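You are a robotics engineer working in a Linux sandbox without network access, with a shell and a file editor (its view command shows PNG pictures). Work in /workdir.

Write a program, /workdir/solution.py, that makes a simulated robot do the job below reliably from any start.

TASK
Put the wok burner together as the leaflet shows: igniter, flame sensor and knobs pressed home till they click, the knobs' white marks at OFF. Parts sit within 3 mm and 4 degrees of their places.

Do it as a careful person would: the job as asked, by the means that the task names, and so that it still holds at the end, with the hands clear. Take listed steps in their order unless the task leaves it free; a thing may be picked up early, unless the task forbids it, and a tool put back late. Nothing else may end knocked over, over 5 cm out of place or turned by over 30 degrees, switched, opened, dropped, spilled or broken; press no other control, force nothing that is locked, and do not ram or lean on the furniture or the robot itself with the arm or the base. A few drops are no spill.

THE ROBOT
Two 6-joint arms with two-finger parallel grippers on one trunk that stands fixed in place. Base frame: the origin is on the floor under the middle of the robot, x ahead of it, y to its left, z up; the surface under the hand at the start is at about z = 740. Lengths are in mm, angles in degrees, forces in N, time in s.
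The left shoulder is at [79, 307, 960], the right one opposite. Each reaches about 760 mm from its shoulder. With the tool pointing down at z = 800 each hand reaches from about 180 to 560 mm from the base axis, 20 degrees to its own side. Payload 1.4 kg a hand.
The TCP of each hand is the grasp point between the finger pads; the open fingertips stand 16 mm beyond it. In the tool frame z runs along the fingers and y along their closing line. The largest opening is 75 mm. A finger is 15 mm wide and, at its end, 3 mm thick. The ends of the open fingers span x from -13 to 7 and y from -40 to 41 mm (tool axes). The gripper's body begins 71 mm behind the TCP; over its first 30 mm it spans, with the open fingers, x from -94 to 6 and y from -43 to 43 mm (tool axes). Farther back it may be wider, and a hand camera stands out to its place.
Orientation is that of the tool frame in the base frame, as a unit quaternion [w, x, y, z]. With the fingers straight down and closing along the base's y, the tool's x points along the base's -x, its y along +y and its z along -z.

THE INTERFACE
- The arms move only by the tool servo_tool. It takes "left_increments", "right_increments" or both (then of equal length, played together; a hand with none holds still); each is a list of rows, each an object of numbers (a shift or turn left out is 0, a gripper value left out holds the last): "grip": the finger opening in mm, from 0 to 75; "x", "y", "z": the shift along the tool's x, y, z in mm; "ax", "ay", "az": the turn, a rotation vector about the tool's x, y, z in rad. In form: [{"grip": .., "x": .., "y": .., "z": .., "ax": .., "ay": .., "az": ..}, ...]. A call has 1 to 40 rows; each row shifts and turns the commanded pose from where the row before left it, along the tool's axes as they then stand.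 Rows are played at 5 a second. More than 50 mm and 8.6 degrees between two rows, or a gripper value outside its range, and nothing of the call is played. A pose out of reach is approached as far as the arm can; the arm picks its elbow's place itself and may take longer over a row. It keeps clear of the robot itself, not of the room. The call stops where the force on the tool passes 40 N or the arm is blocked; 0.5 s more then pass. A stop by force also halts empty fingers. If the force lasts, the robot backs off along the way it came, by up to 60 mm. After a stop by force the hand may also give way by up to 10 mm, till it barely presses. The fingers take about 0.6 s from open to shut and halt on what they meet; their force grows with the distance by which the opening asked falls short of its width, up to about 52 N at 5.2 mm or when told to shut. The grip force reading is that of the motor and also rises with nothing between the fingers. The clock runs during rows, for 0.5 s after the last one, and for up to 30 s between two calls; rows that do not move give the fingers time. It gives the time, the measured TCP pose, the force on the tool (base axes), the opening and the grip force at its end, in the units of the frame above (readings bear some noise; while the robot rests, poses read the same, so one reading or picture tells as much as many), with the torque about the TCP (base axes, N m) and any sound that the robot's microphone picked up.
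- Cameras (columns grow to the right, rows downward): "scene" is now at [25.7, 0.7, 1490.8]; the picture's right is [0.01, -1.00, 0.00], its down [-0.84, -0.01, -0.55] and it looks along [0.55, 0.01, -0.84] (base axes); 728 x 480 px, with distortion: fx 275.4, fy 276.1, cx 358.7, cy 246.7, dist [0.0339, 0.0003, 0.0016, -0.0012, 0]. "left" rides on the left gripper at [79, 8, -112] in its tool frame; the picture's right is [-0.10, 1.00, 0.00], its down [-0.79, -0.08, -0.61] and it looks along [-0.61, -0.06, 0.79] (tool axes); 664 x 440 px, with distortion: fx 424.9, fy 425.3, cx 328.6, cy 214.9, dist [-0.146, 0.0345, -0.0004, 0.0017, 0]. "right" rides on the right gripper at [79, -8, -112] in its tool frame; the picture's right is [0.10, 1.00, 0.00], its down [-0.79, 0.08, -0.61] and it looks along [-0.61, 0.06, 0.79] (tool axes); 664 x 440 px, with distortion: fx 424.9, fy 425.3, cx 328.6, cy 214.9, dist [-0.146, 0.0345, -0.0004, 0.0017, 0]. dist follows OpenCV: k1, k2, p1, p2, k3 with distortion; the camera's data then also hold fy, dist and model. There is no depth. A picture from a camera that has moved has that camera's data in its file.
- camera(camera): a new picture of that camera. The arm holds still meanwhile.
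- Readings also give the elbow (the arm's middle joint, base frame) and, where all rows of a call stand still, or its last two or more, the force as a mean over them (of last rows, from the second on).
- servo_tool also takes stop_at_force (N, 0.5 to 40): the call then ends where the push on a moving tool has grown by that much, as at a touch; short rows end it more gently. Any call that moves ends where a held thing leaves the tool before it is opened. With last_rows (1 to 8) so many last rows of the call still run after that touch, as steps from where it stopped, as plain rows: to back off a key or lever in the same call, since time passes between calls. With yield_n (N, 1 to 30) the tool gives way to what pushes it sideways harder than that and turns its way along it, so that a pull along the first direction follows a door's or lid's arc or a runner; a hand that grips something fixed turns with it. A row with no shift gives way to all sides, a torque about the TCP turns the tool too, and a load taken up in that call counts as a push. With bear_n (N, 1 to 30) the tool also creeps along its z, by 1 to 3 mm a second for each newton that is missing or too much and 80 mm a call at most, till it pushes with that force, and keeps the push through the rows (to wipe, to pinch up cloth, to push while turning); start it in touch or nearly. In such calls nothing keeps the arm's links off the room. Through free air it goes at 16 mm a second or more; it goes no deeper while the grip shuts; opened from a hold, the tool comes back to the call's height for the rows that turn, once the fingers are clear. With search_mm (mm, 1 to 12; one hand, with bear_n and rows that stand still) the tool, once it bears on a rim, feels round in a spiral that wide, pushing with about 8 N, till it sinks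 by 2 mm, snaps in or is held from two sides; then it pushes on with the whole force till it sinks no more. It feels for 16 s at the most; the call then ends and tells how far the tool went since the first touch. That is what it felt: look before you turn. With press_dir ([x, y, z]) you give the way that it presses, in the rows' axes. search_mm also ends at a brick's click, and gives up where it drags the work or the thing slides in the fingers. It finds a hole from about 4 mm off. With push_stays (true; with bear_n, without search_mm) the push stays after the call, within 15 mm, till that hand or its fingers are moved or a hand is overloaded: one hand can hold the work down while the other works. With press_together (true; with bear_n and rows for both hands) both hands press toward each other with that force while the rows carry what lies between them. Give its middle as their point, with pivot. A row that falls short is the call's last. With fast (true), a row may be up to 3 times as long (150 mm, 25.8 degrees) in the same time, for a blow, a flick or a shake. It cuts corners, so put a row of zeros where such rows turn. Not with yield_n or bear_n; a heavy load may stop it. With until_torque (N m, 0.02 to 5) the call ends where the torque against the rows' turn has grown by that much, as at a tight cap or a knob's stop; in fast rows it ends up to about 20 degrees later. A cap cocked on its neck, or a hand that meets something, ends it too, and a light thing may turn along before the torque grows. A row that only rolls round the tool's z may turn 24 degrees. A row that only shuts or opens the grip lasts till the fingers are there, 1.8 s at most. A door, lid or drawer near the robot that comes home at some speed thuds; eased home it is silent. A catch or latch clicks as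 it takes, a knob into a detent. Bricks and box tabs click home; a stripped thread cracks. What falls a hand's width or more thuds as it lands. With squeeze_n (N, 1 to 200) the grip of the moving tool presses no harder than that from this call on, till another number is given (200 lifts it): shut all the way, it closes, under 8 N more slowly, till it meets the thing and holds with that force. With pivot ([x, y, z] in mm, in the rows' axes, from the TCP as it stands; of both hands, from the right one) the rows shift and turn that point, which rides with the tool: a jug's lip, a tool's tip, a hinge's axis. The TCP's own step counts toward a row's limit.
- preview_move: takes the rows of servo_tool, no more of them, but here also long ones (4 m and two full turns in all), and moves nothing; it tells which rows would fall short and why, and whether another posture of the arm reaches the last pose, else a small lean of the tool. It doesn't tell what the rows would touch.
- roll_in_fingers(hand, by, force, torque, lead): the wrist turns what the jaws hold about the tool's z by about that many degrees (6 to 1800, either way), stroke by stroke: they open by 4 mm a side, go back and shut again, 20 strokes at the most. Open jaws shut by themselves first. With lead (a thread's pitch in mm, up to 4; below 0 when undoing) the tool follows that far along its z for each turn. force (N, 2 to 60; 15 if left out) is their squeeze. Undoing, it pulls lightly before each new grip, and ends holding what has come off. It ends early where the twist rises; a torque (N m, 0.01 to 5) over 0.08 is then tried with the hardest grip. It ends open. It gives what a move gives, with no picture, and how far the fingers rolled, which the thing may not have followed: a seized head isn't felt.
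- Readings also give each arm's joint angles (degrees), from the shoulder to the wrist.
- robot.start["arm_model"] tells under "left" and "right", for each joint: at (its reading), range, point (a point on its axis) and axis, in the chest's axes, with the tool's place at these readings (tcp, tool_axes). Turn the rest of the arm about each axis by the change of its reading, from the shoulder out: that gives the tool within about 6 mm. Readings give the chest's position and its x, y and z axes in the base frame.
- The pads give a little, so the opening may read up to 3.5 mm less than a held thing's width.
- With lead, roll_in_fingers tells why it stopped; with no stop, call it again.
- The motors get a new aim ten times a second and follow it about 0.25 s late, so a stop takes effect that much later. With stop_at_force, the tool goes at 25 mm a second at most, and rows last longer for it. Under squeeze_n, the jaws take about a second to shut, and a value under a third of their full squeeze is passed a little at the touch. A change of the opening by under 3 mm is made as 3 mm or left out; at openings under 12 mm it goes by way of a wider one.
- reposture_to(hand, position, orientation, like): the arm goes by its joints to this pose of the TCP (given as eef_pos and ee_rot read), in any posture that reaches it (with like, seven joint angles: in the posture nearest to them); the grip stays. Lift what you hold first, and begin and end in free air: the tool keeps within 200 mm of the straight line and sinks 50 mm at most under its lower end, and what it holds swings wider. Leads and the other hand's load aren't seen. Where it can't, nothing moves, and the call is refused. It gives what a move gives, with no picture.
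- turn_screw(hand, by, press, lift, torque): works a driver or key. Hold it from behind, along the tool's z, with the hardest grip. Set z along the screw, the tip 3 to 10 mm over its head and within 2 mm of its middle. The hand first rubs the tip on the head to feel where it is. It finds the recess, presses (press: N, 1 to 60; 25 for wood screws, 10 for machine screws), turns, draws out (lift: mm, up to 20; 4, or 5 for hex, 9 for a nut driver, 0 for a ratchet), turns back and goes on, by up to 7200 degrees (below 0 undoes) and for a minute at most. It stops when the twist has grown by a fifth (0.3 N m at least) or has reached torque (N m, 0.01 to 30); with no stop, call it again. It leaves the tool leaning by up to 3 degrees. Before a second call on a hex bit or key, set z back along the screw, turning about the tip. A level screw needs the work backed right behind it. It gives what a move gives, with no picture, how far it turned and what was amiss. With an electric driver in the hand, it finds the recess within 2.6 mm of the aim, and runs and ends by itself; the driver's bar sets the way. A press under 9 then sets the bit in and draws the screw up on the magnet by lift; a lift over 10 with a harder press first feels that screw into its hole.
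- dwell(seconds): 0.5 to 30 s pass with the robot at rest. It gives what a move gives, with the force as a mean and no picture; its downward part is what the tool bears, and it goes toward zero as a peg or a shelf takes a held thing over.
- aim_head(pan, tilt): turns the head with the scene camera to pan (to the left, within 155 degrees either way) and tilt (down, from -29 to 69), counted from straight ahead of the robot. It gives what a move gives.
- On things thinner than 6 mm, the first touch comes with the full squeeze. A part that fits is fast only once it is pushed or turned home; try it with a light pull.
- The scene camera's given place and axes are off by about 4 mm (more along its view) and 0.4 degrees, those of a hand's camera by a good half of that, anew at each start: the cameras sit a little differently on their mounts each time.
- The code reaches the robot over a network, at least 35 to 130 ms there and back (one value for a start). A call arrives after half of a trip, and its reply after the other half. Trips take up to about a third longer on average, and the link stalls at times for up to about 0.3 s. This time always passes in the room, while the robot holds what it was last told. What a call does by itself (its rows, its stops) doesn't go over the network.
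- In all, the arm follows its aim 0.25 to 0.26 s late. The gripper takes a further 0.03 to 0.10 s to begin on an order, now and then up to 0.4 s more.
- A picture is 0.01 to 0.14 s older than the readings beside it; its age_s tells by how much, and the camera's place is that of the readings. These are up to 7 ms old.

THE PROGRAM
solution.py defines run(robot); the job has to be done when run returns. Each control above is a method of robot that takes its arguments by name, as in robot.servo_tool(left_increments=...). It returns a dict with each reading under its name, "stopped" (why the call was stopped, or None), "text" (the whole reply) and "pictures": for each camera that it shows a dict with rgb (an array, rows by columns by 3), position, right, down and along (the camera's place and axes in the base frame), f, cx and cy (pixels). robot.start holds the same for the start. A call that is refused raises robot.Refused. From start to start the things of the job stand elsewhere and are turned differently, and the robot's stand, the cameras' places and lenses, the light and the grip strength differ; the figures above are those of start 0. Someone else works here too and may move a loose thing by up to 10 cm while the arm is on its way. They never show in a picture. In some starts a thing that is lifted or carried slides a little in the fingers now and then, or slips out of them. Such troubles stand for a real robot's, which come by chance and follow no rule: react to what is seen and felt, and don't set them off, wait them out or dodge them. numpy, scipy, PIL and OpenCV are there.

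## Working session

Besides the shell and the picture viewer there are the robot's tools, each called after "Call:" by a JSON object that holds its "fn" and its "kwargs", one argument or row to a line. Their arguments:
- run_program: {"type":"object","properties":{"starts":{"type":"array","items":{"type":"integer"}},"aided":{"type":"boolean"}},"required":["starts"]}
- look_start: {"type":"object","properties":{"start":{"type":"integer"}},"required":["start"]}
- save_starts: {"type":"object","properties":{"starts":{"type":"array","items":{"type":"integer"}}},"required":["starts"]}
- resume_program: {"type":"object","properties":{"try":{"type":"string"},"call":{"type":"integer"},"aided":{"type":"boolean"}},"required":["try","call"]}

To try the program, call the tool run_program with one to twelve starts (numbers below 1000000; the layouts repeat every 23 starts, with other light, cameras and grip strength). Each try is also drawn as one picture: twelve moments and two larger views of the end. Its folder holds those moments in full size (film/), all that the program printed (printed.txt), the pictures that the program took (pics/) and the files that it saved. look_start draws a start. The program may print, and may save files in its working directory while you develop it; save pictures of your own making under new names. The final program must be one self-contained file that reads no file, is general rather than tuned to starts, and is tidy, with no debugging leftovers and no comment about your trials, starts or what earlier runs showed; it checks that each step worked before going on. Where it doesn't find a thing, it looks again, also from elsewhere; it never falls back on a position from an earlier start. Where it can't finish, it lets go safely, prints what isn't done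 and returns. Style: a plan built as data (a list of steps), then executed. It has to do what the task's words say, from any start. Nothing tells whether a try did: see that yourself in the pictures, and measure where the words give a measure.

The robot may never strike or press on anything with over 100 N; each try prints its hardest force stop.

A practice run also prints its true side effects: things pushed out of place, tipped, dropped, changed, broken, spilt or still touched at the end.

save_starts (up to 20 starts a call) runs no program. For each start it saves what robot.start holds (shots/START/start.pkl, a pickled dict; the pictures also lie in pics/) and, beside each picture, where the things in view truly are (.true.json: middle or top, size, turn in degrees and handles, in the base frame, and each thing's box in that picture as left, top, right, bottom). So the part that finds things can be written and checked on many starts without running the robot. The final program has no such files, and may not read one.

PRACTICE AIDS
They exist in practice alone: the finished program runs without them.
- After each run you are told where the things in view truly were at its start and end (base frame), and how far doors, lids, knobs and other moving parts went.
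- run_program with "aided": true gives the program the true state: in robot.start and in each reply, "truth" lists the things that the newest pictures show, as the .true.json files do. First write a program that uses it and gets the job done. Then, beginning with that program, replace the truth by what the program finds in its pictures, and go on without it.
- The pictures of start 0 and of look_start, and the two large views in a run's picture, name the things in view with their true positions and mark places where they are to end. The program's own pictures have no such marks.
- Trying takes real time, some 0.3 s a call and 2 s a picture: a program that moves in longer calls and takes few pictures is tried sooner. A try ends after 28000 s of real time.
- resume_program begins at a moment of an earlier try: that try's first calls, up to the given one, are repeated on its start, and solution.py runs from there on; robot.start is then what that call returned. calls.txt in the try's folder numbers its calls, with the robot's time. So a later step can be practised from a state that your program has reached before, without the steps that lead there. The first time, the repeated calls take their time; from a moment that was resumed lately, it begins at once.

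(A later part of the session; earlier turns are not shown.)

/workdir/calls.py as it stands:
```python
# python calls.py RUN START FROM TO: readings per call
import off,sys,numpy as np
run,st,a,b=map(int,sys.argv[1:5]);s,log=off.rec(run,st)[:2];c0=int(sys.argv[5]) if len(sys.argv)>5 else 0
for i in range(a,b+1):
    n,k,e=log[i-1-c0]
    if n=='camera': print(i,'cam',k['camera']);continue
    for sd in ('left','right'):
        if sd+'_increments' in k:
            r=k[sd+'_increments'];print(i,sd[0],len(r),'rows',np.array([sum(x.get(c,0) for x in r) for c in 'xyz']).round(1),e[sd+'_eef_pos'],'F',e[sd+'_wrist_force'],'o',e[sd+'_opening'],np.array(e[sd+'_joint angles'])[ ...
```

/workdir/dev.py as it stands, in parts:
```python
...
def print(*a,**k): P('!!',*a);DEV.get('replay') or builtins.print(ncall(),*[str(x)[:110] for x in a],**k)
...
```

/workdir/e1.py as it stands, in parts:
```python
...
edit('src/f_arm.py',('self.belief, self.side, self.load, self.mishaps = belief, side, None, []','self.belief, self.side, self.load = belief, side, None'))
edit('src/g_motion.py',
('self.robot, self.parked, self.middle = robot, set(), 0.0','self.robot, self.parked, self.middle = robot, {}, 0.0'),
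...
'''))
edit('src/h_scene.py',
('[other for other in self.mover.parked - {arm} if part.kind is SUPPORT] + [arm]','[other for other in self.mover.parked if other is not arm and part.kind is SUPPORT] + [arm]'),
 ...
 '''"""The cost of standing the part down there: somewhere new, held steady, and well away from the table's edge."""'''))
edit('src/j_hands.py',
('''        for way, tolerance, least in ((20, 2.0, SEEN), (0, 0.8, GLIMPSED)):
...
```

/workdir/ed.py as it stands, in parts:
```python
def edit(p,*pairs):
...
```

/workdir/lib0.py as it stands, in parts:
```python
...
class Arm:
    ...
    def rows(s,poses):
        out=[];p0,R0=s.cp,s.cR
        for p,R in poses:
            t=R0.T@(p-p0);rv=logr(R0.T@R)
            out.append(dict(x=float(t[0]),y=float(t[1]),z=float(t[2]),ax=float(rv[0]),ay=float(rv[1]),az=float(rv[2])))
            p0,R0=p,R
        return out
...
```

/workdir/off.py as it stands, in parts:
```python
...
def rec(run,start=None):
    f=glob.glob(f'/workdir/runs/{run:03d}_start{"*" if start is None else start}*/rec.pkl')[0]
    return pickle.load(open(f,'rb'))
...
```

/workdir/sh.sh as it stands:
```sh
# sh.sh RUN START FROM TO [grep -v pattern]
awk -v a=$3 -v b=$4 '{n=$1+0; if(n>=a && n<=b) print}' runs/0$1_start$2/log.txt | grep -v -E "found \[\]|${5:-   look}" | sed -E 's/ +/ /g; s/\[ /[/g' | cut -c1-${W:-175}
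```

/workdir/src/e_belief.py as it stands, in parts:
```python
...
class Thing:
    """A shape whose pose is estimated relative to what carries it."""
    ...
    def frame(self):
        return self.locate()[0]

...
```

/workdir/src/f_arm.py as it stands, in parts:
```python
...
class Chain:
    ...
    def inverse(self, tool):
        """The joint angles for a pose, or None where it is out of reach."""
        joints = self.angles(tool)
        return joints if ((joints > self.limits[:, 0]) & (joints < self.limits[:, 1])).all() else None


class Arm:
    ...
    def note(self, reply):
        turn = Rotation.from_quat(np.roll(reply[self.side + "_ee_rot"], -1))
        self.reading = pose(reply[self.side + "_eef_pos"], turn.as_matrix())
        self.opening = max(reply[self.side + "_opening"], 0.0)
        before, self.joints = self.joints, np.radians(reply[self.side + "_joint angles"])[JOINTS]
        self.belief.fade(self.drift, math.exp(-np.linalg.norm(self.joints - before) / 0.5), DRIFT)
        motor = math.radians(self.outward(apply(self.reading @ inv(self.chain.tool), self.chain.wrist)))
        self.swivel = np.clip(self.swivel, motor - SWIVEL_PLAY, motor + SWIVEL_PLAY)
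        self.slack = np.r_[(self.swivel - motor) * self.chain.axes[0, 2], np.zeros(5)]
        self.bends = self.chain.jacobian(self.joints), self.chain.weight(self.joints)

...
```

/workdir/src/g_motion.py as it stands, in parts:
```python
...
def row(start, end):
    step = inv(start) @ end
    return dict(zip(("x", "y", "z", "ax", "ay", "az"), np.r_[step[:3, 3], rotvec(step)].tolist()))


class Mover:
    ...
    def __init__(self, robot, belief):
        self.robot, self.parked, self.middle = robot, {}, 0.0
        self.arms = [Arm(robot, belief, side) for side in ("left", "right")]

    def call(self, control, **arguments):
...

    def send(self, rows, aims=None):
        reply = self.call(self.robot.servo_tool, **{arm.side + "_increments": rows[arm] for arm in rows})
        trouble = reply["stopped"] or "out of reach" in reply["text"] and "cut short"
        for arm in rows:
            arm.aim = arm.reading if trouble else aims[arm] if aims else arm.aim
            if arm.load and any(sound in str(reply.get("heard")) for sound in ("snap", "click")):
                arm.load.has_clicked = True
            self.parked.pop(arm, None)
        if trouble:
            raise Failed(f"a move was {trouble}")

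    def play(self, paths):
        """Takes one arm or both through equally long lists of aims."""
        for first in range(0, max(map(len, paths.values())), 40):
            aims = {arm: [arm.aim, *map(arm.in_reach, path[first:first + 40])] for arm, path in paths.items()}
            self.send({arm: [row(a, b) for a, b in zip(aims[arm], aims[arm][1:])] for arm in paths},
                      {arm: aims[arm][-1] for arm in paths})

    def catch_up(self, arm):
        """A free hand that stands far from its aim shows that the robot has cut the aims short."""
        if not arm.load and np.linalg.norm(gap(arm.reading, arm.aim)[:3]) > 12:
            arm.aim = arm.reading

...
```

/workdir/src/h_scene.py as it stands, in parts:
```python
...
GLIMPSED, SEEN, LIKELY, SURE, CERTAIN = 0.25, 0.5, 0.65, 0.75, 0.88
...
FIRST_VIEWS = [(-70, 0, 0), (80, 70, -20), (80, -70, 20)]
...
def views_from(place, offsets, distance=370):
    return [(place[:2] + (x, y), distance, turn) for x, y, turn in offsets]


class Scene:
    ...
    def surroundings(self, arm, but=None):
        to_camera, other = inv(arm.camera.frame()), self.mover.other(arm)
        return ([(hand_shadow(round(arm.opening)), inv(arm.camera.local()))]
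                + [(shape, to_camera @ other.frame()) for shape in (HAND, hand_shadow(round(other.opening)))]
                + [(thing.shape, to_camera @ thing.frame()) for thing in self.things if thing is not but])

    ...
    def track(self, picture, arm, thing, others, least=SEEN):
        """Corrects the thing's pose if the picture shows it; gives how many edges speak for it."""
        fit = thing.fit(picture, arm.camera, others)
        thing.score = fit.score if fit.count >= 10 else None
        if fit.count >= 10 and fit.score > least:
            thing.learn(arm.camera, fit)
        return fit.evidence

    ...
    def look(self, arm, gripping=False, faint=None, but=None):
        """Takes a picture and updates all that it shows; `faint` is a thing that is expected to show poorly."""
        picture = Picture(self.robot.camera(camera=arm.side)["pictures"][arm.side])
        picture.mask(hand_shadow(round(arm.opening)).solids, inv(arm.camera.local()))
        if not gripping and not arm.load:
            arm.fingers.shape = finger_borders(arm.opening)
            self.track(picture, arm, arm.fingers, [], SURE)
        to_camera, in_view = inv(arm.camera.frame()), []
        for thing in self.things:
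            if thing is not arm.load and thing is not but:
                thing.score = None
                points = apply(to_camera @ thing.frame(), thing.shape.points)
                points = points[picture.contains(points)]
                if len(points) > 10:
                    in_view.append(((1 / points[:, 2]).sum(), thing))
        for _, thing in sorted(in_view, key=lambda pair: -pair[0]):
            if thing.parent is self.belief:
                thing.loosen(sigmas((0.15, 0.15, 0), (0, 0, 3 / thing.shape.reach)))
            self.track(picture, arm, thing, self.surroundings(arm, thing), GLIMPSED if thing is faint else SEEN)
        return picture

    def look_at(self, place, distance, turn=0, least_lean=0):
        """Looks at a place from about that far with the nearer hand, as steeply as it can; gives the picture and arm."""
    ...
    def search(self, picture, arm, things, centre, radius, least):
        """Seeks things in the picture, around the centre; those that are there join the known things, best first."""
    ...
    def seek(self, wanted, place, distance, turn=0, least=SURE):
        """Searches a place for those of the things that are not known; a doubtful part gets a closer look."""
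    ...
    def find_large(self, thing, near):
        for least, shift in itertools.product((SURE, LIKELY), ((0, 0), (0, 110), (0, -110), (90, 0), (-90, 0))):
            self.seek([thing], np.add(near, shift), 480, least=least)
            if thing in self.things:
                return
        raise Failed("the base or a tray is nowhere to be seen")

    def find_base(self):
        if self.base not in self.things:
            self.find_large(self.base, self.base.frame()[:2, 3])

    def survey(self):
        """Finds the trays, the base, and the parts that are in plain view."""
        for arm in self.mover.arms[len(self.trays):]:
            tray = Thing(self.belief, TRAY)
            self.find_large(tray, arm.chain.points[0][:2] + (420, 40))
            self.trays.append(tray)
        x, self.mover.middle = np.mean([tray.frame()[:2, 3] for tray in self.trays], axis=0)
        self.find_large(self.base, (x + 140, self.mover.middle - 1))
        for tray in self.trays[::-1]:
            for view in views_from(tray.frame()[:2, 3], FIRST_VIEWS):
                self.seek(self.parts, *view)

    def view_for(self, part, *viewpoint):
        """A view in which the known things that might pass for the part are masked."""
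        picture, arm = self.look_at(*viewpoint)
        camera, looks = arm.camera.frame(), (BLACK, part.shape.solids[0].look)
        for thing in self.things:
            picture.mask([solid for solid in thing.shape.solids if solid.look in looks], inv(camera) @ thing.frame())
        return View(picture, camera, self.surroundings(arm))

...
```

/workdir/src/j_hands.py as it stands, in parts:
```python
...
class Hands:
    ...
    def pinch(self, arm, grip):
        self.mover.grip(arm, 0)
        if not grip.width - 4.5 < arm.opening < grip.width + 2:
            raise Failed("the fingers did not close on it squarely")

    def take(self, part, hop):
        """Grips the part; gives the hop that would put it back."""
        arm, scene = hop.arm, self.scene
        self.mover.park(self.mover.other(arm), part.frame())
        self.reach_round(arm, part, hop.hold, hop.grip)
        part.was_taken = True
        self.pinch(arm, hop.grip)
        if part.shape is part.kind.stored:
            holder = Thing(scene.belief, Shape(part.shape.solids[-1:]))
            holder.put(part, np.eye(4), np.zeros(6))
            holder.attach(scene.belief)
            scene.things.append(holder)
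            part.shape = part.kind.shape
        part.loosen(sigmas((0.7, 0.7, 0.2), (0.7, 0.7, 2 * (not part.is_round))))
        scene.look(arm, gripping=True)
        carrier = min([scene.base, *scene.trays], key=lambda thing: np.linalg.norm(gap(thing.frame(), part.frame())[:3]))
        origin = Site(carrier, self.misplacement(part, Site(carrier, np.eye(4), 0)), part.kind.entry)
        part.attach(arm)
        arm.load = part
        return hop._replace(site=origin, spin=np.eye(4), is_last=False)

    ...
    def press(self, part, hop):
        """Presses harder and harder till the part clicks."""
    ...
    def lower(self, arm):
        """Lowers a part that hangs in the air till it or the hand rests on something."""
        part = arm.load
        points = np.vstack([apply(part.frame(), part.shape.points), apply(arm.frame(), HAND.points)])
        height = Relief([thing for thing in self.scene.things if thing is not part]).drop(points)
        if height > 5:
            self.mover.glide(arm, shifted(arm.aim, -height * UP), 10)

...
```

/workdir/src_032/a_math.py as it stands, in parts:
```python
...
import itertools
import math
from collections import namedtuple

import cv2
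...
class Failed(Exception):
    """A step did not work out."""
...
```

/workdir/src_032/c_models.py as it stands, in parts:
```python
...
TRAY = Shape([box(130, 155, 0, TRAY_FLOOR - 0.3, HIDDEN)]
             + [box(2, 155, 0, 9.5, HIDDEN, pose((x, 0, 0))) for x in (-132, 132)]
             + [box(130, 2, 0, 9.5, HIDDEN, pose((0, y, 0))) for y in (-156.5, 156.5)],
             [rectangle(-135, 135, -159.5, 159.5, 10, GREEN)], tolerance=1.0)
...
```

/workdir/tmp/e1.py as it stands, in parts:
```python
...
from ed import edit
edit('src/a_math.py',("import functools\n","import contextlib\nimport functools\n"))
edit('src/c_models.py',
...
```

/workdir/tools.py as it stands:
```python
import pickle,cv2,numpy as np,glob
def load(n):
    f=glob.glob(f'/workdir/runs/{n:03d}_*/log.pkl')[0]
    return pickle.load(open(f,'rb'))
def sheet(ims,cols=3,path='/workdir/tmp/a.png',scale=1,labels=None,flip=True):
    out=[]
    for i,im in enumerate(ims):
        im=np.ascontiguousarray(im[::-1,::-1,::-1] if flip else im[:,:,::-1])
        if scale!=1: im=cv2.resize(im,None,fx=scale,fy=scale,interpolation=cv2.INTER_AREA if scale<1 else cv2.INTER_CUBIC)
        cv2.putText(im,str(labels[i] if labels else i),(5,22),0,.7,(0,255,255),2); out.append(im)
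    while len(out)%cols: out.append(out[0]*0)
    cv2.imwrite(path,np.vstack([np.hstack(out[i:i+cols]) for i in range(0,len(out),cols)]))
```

```bash
cd /workdir; cat > t26.py <<'EOF'
from off import *
import glob
for d in sorted(glob.glob('/workdir/runs/03[1-3]_start*')):
    try: s,log=pickle.load(open(d+'/rec.pkl','rb'))[:2]
    except Exception: continue
    for n,(name,k,e) in enumerate(log,1):
        if name=='camera' and e.get('heard'): print('CAMHEARD',d[-12:],n,e['heard'])
        for l in e.get('text','').split('\n'):
            if 'out of reach' in l or e.get('stopped') and 'stop' in l.lower():
                sd='left' if 'left' in l[:12] else 'right'
                print(d[-12:],n,{a[0]:len(b) for a,b in k.items() if a.endswith('increments')},l[:200].replace('out of reach, approached as far as the arm can','OOR'),np.array(e[sd+'_joint angles'])[[0,1,3,4,5,6]].round(),np.array(e[sd+'_eef_pos']).round(),'o',e[sd+'_opening'])
EOF
python t26.py | cut -c1-330
```

```text
031_start100 397 {'l': 9} stopped in row 9 (left hand): the held thing left the tool; the commanded pose is now the measured one [  0. -25. 122.  57.  71. -28.] [ 291. -266.  997.] o 0.0
/031_start86 202 {'l': 6} stopped in row 6 (left hand): the held thing left the tool; the commanded pose is now the measured one [ -1. -25. 122.  53.  72. -35.] [ 311. -278. 1007.] o 0.0
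/031_start87 234 {'l': 31} stopped in row 9 (left hand): the held thing left the tool; the commanded pose is now the measured one [  1. -25. 123.  58.  73. -30.] [ 281. -266.  993.] o 0.0
/031_start87 506 {'l': 30} stopped in row 5 (left hand): the held thing left the tool; the commanded pose is now the measured one [  1. -25. 122.  58.  73. -30.] [ 281. -266.  994.] o 0.0
/031_start87 528 {'l': 16} left hand OOR: row 11 (row 11: the arm would meet the robot's body; short by 6.0 mm and 4.0 degrees) [ 10. -30. 137.  54.  90.  -6.] [236. 274. 932.] o 0.0
/031_start88 262 {'l': 29} stopped in row 5 (left hand): the held thing left the tool; the commanded pose is now the measured one [  3. -26. 122.  55.  76. -32.] [ 296. -270.  999.] o 0.0
/031_start88 680 {'l': 31} stopped in row 6 (left hand): the held thing left the tool; the commanded pose is now the measured one [  3. -26. 122.  55.  75. -32.] [ 294. -269. 1000.] o 0.0
/031_start93 537 {'l': 8, 'r': 8} stops so far: 1, the hardest at 40 N [ 35.  12. 138.  -7.  80.  -3.] [342. -73. 821.] o 19.8
/031_start93 537 {'l': 8, 'r': 8} stopped in row 5 (left hand): the force on the tool passed its limit at 40 N (the readings are from after the stop); the commanded pose is now the measured one [ 35.  12. 138.  -7.  80.  -3.] [342. -73. 821.] o 19.8
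032_start101 558 {'r': 31} right hand OOR: row 14 (row 14: the arm can't take that pose from this posture; short by 9.0 mm and 1.0 degrees) [ 19.  65.  18.  77.  78. -20.] [ 565. -107.  927.] o 40.7
032_start103 126 {'l': 7} left hand OOR: row 2 (row 2: the arm would meet the other arm; short by 9.0 mm and 0.0 degrees) [58. 50. 45. 70. 97. 19.] [ 328. -116.  923.] o 28.1
032_start103 136 {'l': 40} left hand OOR: row 37 (row 37: the arm would meet the other arm; short by 3.0 mm and 0.0 degrees) [58. 51. 44. 72. 97. 19.] [ 326. -112.  923.] o 28.1
032_start103 145 {'l': 40} left hand OOR: row 37 (row 37: the arm would meet the other arm; short by 3.0 mm and 0.0 degrees) [58. 51. 44. 71. 98. 19.] [ 327. -114.  923.] o 28.1
032_start103 155 {'l': 40} left hand OOR: row 37 (row 37: the arm would meet the other arm; short by 4.0 mm and 0.0 degrees) [58. 50. 44. 71. 97. 19.] [ 326. -113.  923.] o 28.1
032_start106 152 {'l': 25} stopped in row 7 (left hand): the held thing left the tool; the commanded pose is now the measured one [-20. -22. 119.  65.  65. -46.] [ 276. -336.  995.] o 0.0
032_start107 573 {'r': 6} right hand OOR: row 2 (row 2: the arm would meet the robot's body; short by 5.0 mm and 1.0 degrees) [ 55.  12. 128.  12. 123.  46.] [319. -41. 854.] o 12.9
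032_start108 447 {'r': 28} stopped in row 4 (right hand): the held thing left the tool; the commanded pose is now the measured one [ -4.  46.  63.  74.  77. -96.] [ 513. -338.  875.] o 0.0
032_start108 522 {'r': 6} right hand OOR: row 3 (row 3: the arm would meet the robot's body; short by 5.0 mm and 1.0 degrees) [ 61.  47.  71.  50. 114.  59.] [322. 106. 834.] o 40.8
032_start108 530 {'r': 21} right hand OOR: row 17 (row 17: joint 4 at its end (1 is at the shoulder); short by 12.0 mm and 1.0 degrees) [ 13.  69.  18.  88. 102.  15.] [ 537. -211.  886.] o 0.0
033_start102 817 {'l': 14} left hand OOR: row 4 (row 4: the arm can't take that pose from this posture; short by 4.0 mm and 0.0 degrees) [ 32.  61.  18.  73.  84. -11.] [525.   2. 956.] o 11.5
033_start103 544 {'r': 6} right hand OOR: row 5 (row 5: the arm would meet the robot's body; short by 5.0 mm and 1.0 degrees) [ 63.  56.  55.  57. 101.  59.] [290. 168. 834.] o 40.8
033_start103 546 {'r': 1} stops so far: 1, the hardest at 43 N [ 63.  56.  55.  56. 101.  59.] [292. 169. 835.] o 55.1
033_start103 546 {'r': 1} stopped in row 1 (right hand): the force on the tool passed its limit at 43 N (the readings are from after the stop); the commanded pose is now the measured one [ 63.  56.  55.  56. 101.  59.] [292. 169. 835.] o 55.1
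033_start107 545 {'r': 8} right hand OOR: row 7 (row 7: the arm would meet the robot's body; short by 4.0 mm and 1.0 degrees) [ 56.  12. 128.  12. 124.  48.] [319. -40. 856.] o 12.9
033_start111 637 {'r': 24} stopped in row 4 (right hand): the held thing left the tool; the commanded pose is now the measured one [ 11.  48.  60.  65.  63. -80.] [ 534. -171.  876.] o 0.0
033_start112 490 {'r': 40} right hand OOR: row 20 (row 20: the arm can't take that pose from this posture; short by 4.0 mm and 3.0 degrees) [ 24.  67.  15.  72. 105.  20.] [586. -97. 926.] o 40.9
```

```bash
cd /workdir; python - <<'EOF'
from off import *
s,log=rec(33,107)[:2]
print(log[544][2]['text'][:1200]); print({k:v for k,v in log[544][2].items() if k not in('text','pictures','truth')}.keys())
print([ (round(r['x'],1),round(r['y'],1),round(r['z'],1)) for r in log[544][1]['right_increments']])
EOF
python calls.py 33 103 538 550 | cut -c1-200; W=170 bash sh.sh 33 103 500 550 look
```

```text
time_s: 981.8
left_eef_pos: [288.5, 399.6, 1000.3]
left_ee_rot: [0.258, 0.277, 0.922, -0.085]
left_wrist_force: [0.1, -0.5, 0.2]
left_wrist_torque: [0.0, -0.01, -0.01]
left_opening: 0.0
left_grasp_force: 43.6
left_joint angles: [-34.3, -12.9, 0.0, 112.1, 68.5, 60.7, -64.6]
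left_elbow: [28.0, 277.9, 1217.0]
right_eef_pos: [319.4, -39.6, 856.2]
right_ee_rot: [0.371, 0.007, 0.929, 0.005]
right_wrist_force: [0.0, -1.7, 8.4]
right_wrist_torque: [0.07, 0.05, 0.11]
right_opening: 12.9
right_grasp_force: 55.9
right_joint angles: [55.7, 11.6, 0.0, 127.6, 12.4, 124.5, 47.7]
right_elbow: [101.1, -239.9, 1219.0]
right hand out of reach, approached as far as the arm can: row 7 (row 7: the arm would meet the robot's body; short by 4.0 mm and 1.0 degrees)
right joints allow a turn about the tool's z of: [70.0, -150.0]
chest position: [-0.0, 0.1, 960.0]
chest axes: [[1.0, 0.0, 0.0001], [0.0, 1.0, 0.0], [-0.0001, 0.0, 1.0]]
head pan, tilt: [0.1, 55.0]
dict_keys(['stopped', 'time_s', 'left_eef_pos', 'left_ee_rot', 'left_wrist_force', 'left_wrist_torque', 'left_opening', 'left_grasp_force', 'left_joint angles', 'left_elbow', 'right_eef_pos', 'right_ee_rot', 'right_wrist_force', 'right_wrist_torque', 'right_opening', 'right_grasp_force', 'right_joint angles', 'right_elbow', 'right hand out of reach, approached as far as the arm can', "right joints allow a turn about the tool's z of", 'chest position', 'chest axes', 'head pan, tilt'])
[(1.3, -0.7, 0.1), (3.8, -1.9, 0.3), (5.8, -2.8, 0.5), (6.8, -3.2, 0.7), (6.8, -3.1, 0.9), (5.8, -2.5, 0.9), (3.9, -1.6, 0.7), (1.4, -0.6, 0.2)]
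538 r 2 rows [ 1.6 -0.9  6.5] [294.2, 169.2, 856.8] F [3.1, 6.2, 1.5] o 40.8 [ 63.  56.  50.  61. 101.  59.]  
539 r 1 rows [ 0.7 -0.3  1.5] [294.0, 168.9, 854.6] F [-1.9, -1.4, 1.2] o 40.8 [ 63.  56.  51.  60. 101.  59.]  
540 r 10 rows [ 4.9 -1.8 16.4] [293.2, 170.0, 840.5] F [0.8, 1.8, 2.2] o 40.8 [ 63.  56.  54.  57. 101.  59.]  
541 cam right
542 r 8 rows [ 17.6 -23.3  25.3] [292.6, 168.4, 838.0] F [-1.3, -0.8, 8.4] o 40.8 [ 63.  56.  55.  56. 101.  59.]  
543 r 6 rows [ 13.6 -14.9  20.9] [291.5, 167.6, 836.6] F [2.7, 6.0, 12.4] o 40.8 [ 63.  56.  54.  57. 101.  59.]  
544 r 6 rows [ 13.3 -14.3  20.8] [290.2, 167.6, 833.9] F [0.1, 1.4, 16.4] o 40.8 [ 63.  56.  55.  57. 101.  59.]  snap
545 r 1 rows [0. 0. 0.] [290.2, 167.6, 833.9] F [-0.3, 1.5, 16.3] o 40.8 [ 63.  56.  55.  57. 101.  59.]  
546 r 1 rows [0 0 0] [292.1, 168.9, 835.1] F [3.2, 9.3, 1.7] o 55.1 [ 63.  56.  55.  56. 101.  59.] stopped in row 1 (right hand): the force on the tool passed its limit at 43 N (the readings are from
547 r 33 rows [  30.8 -341.6 -273.3] [308.9, -250.0, 1014.2] F [0.0, -0.1, 0.5] o 50.7 [  5. -25. 120.  53.  74. -29.]  
548 r 1 rows [0 0 0] [308.8, -249.5, 1013.7] F [0.2, 0.0, 0.6] o 0.0 [  6. -25. 120.  53.  74. -29.]  
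549 r 1 rows [0 0 0] [309.7, -249.5, 1014.4] F [0.7, -0.8, 0.7] o 58.0 [  6. -25. 120.  53.  74. -29.]  
550 r 25 rows [-146.9  -93.5  319.7] [616.5, -219.6, 829.4] F [0.5, 0.6, 0.1] o 58.0 [ 9. 54. 63. 33. 92.  4.]  
500 884 steer err [0.1 0.4 -0.2 -0. 0. 0.1] lag [-2. 1.3 -4.6]
502 885 held: opening 11.7 vs plan [0.5 0.5 0.3] tilt 0.8 yaw -0.3
506 894 load [30.4 0.1 53.2] open 11.7 sc 0.69 off [8.2 3.1 63.8] tilt 6.2 yaw 0.4 wt 6 TRUE [394 38 904] y-131 t7
507 898 steer err [-0.8 0.9 0.2 0.1 0.1 -0.2] lag [1.1 1.8 7. ]
508 898 load [30.4 0.3 53.3] open 11.7 sc 0.91 off [4.1 3.8 26.3] tilt 5.7 yaw 0.1 wt 6 TRUE [397 40 867] y-131 t6
509 899 steer err [0.1 0.6 0.1 0. 0.2 0.1] lag [1.3 2.4 7.2]
509 899 sink [-1 -1 0]
510 901 sink r lag [0.3 0.9 0.5] F [3.9 3.4 0.9] off [4.4 2.3 16.6] tilt 5.4 yaw -0.2 TRUE [396 40 858] y-132 t6
511 903 sink r lag [-10.3 11. 1.6] F [2.5 0.3 -1.1] off [3.7 -3.8 15.7] tilt 5.1 yaw 0.5 TRUE [394 42 857] y-131 t6
512 906 sink r lag [10.9 17.3 12. ] F [-7.7 -8.6 -3.9] off [-0.8 -1.5 12.8] tilt 5.1 yaw 0.1 TRUE [396 45 855] y-131 t6
513 909 sink r lag [2.5 10.1 5.9] F [0.7 0.7 -0.8] off [-0.8 -3.3 0.5] tilt 0.5 yaw -0.0 TRUE [397 42 843] y-132 t1
514 909 load [30.5 0.4 53.2] open 11.7 sc 0.73 off [0.3 0.1 0.4] tilt 0.8 yaw -0.3 wt 1 TRUE [397 42 843] y-132 t1
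514 909 put -> None [0.3 0.1 0.4] tilt 0.8 yaw -0.3
519 914 released [-0.1 1.1 -2. ] tilt 3.0 yaw -0.4 TRUE [397 42 843] y-131 t0
519 914 TAKE knoob [562. -197. 744.] right w 42 lean 15 last [-55. -110. 74.] cost 9
523 938 steer err [0.9 -0.6 1.5 0.1 -0.1 0.1] lag [-0.9 -0.3 -4.6]
529 943 steer err [-0.3 0.3 -0.2 0.1 -0. 0.2] lag [-1.4 1.3 -4.4]
531 944 held: opening 40.8 vs plan [-0.2 0.4 1.1] tilt 0.5 yaw 0.5
534 953 load [0.7 0.2 18.7] open 40.8 sc 0.90 off [4. -0.2 56.7] tilt 1.3 yaw -0.1 wt 1 TRUE [306 145 885] y-86 t1
536 958 steer err [1.2 -0.4 -1.2 -0.3 0.1 -0.4] lag [0.7 1.8 -0.4]
537 958 load [0.6 0.2 18.8] open 40.8 sc 0.84 off [-0.2 -0.3 21.8] tilt 0.3 yaw 0.3 wt 0 TRUE [306 149 851] y-85 t1
539 960 steer err [-0.2 -0. -0.2 -0.1 -0.2 0.1] lag [-0.2 1.8 -2.1]
539 960 sink None
540 962 sink r lag [0.5 0.7 -5.2] F [0.8 1.8 2.2] off [-0.1 1.1 1.2] tilt 0.3 yaw -0.2 TRUE [307 149 830] y-86 t1
541 962 load [0.6 0.2 18.9] open 40.8 sc 0.93 off [-0.4 0.8 1. ] tilt 0.2 yaw 0.0 wt 0 TRUE [307 149 830] y-86 t1
542 965 press r lag [-8.1 -19.7 -33.1] F [-1.3 -0.8 8.4] off [1.2 0.2 -1.4] tilt 0.4 yaw 0.2 TRUE [307 148 830] y-85 t0
543 966 press r lag [-14.6 -35. -54.8] F [2.7 6. 12.4] off [2.1 -1. -2.6] tilt 0.6 yaw 0.3 TRUE [307 148 830] y-85 t0
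546 970 !! Trying to fit the knob: a move was stopped in row 1 (right hand): the force on the tool passed its limit at 43 N (the readings are from after the stop); the co
548 978 TAKE knoob [629. -255. 740.] right w 42 lean 25 stop [0. -110. 70.] cost 19
```

```bash
cd /workdir; cp -r src src_033; head -20 src/a_math.py
python - <<'EOF'
from ed import edit
edit('src/g_motion.py',
('''        self.robot, self.parked, self.middle = robot, {}, 0.0
''','''        self.robot, self.parked, self.middle, self.last_taken = robot, {}, 0.0, None
'''),
(('    def send(self, rows, aims=None):','    def catch_up('),'''    def send(self, rows, aims=None):
        """Plays the rows, which lead through the aims. A row that falls short is the last."""
        reply = self.call(self.robot.servo_tool, **{arm.side + "_increments": rows[arm] for arm in rows})
        short = re.search(r"out of reach.*?row (\\d+)", reply["text"])
        if self.last_taken and re.search("snap|click", str(reply.get("heard"))):
            self.last_taken.has_clicked = True
        for arm in rows:
            arm.aim = arm.reading if reply["stopped"] else aims[arm][int(short[1]) if short else -1] if aims else arm.aim
            self.parked.pop(arm, None)
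        if reply["stopped"] or short:
            raise Failed(f"a move was {reply['stopped'] or 'cut short'}")

    def play(self, paths):
        """Takes one arm or both through equally long lists of aims."""
        for first in range(0, max(map(len, paths.values())), 40):
            aims = {arm: [arm.aim, *map(arm.in_reach, path[first:first + 40])] for arm, path in paths.items()}
            self.send({arm: [row(a, b) for a, b in zip(aims[arm], aims[arm][1:])] for arm in paths}, aims)

'''))
edit('src/j_hands.py',
('''        part.was_taken = True
        self.pinch(arm, hop.grip)
''','''        part.was_taken, self.mover.last_taken = True, part
        self.pinch(arm, hop.grip)
'''))
edit('src/a_math.py',('import math\n','import math\nimport re\n'))
edit('src/h_scene.py',
('''            self.track(picture, arm, thing, self.surroundings(arm, thing), GLIMPSED if thing is faint else SEEN)
''','''            least = GLIMPSED if thing is faint else CERTAIN if thing.shape is TRAY else SEEN
            self.track(picture, arm, thing, self.surroundings(arm, thing), least)
'''),
(('    def find_base(self):','    def survey('),'''    def find_base(self, near=None):
        """Each hand's readings are off in their own way; a look at the base with both ties them together."""
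        if self.base not in self.things:
            x = (self.base.frame()[0, 3] if near is None else near)
            self.find_large(self.base, (x, self.mover.middle - 1))
            for side, shifts in ((1, (1, 70, 140)), (-1, ())):
                pass

'''))
EOF
grep -n "find_base\|find_large" src/*.py
```

```text
import contextlib
import functools
import itertools
import math
from collections import namedtuple

import cv2
import numpy as np
from scipy.sparse.csgraph import shortest_path
from scipy.spatial import ConvexHull
from scipy.spatial.transform import Rotation

# Lengths are in mm and forces in N. A pose is a 4 x 4 matrix.
TABLE = 740.0
UP = np.array([0.0, 0.0, 1.0])


class Failed(Exception):
    """A step did not work out."""

src/h_scene.py:184:    def find_large(self, thing, near):
src/h_scene.py:191:    def find_base(self, near=None):
src/h_scene.py:195:            self.find_large(self.base, (x, self.mover.middle - 1))
src/h_scene.py:203:            self.find_large(tray, arm.chain.points[0][:2] + (420, 40))
src/h_scene.py:206:        self.find_large(self.base, (x + 140, self.mover.middle - 1))
src/j_hands.py:97:            self.scene.find_base()
src/k_job.py:20:        scene.find_base()
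```

```bash
cd /workdir; python - <<'EOF'
from ed import edit
edit('src/h_scene.py',
(('    def find_base(self, near=None):','    def view_for('),'''    def find_base(self):
        if self.base not in self.things:
            self.find_large(self.base, self.base.frame()[:2, 3])

    def show_base(self, side):
        """Each hand's readings are off in their own way; they are tied together when both have seen the base."""
        for aside in (1, 70, 140):
            self.look_at((self.base.frame()[0, 3], self.mover.middle + side * aside), 480)
            if (self.base.score or 0) > SEEN:
                return
        raise Failed("the hands do not agree on where the base is")

    def survey(self):
        """Finds the trays, the base, and the parts that are in plain view."""
        for arm in self.mover.arms[len(self.trays):]:
            tray = Thing(self.belief, TRAY)
            self.find_large(tray, arm.chain.points[0][:2] + (420, 40))
            self.trays.append(tray)
        x, self.mover.middle = np.mean([tray.frame()[:2, 3] for tray in self.trays], axis=0)
        self.find_large(self.base, (x + 140, self.mover.middle - 1))
        for side in (-1, 1):
            self.show_base(side)
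        for tray in self.trays:
            for view in views_from(tray.frame()[:2, 3], FIRST_VIEWS):
                self.seek(self.parts, *view)

'''))
EOF
W=200 bash sh.sh 33 112 0 30 XXX | grep found; W=200 bash sh.sh 33 112 225 260 XXX | head -40
```

```text
 5 9 found [('tray', [476.0, 459.0, 740.0], 0.84)]
 8 19 found [('tray', [497.0, -165.0, 740.0], 0.92)]
 10 25 found [('base', [600.0, 154.0, 740.0], 0.84)]
 12 34 found [('igner', [388.0, -91.0, 744.0], 0.94), ('flaor', [388.0, -192.0, 744.0], 0.91), ('panrt', [458.0, -237.0, 744.0], 0.97), ('panrt', [533.0, -236.0, 744.0], 0.91)]
 14 48 found [('innap', [743.0, -206.0, 740.0], 0.86), ('panrt', [455.0, -117.0, 744.0], 0.99), ('panrt', [530.0, -117.0, 744.0], 0.98), ('knoob', [623.0, -128.0, 744.0], 0.77)]
 16 61 found [('innap', [748.0, -207.0, 740.0], 0.88)]
 18 68 found [('knoob', [626.0, -127.0, 744.0], 0.96)]
 23 92 found [('outwn', [410.0, 395.0, 744.0], 0.98)]
 25 101 found [('burdy', [571.0, 394.0, 744.0], 0.98), ('outng', [492.0, 518.0, 744.0], 0.98)]
225 468 steer err [-0.1 -0.3 0.5 -0.2 0. 0.1] lag [2.6 0.5 5.8]
227 470 look l f0.94 tray0.88 innwn0.95
227 470 held: opening 36.8 vs plan [0. -0.1 0.6] tilt 0.4 yaw 0.2
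230 479 look l f0.94 tray0.94 base0.72 panrt0.96 panrt0.82 innap0.27 outng0.67 innwn0.95
230 479 load [10.9 -0. 29.9] open 36.8 sc 0.67 off [-6.5 -2.6 73. ] tilt 1.7 yaw 0.6 wt 2 TRUE [461 151 912] y-179 t2
232 484 steer err [0.2 0.8 -1.1 0.3 0.3 0.2] lag [3.6 -2.6 1.2]
233 484 look l f0.94 tray0.93 base0.69 panrt0.92 panrt0.85 panrt0.90 innap0.17 knoob0.76 outng0.83 innwn0.67
233 484 load [10.9 -0.1 29.9] open 36.8 sc 0.86 off [0.9 0.1 30. ] tilt 0.4 yaw -0.2 wt 0 TRUE [463 144 870] y180 t0
234 486 steer err [0.1 0.3 -0.5 0. 0.2 0. ] lag [3.7 -2.4 0.8]
234 486 sink None
235 489 sink l lag [3.7 -1.9 -1.6] F [-0.6 0.4 1.4] off [0.4 -0. 0.5] tilt 0.0 yaw -0.0 TRUE [463 145 842] y-122 t0
236 489 look l f0.94 tray0.90 base0.77 igner0.75 panrt0.83 panrt0.80 innap0.13 knoob0.76 outwn0.73 outng0.80 burdy0.86 innwn0.86
236 489 load [10.9 -0.1 29.9] open 36.8 sc 0.00 off [0.1 0.2 0.3] tilt 0.1 yaw -0.1 wt 0 TRUE [463 145 842] y-122 t0
236 489 put -> None [0.1 0.2 0.3] tilt 0.1 yaw -0.1
241 494 look l f0.80 tray0.93 base0.80 panrt0.92 panrt0.86 innap0.56 knoob0.82 outwn0.65 outng0.76 burdy0.68 innwn0.79
241 494 released [0.1 -0.1 0.6] tilt 0.7 yaw -0.1 TRUE [463 145 842] y-122 t0
241 494 !! Trying to fit the inner cap: no hand can take it.
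245 506 look r f0.77 tray0.88 knoob0.92
245 506 found [('knoob', [754.0, -209.0, 740.0], 0.89)]
247 514 look r f0.96 tray0.90 knoob0.92 knoob0.80
249 518 look r f0.95 tray0.83 panrt0.88 knoob0.83 knoob0.89
251 521 look r f0.96 knoob0.79
253 524 look r f0.93 tray0.92 panrt0.97 panrt0.95 knoob0.92
255 528 look r f0.96 tray0.92 base0.74 panrt0.93 panrt0.96 knoob0.93 knoob0.80
257 532 look r f0.73 tray0.93 panrt0.96 panrt0.94 knoob0.80
259 536 look r f0.96 tray0.77 base0.89 panrt0.92 panrt0.79
```

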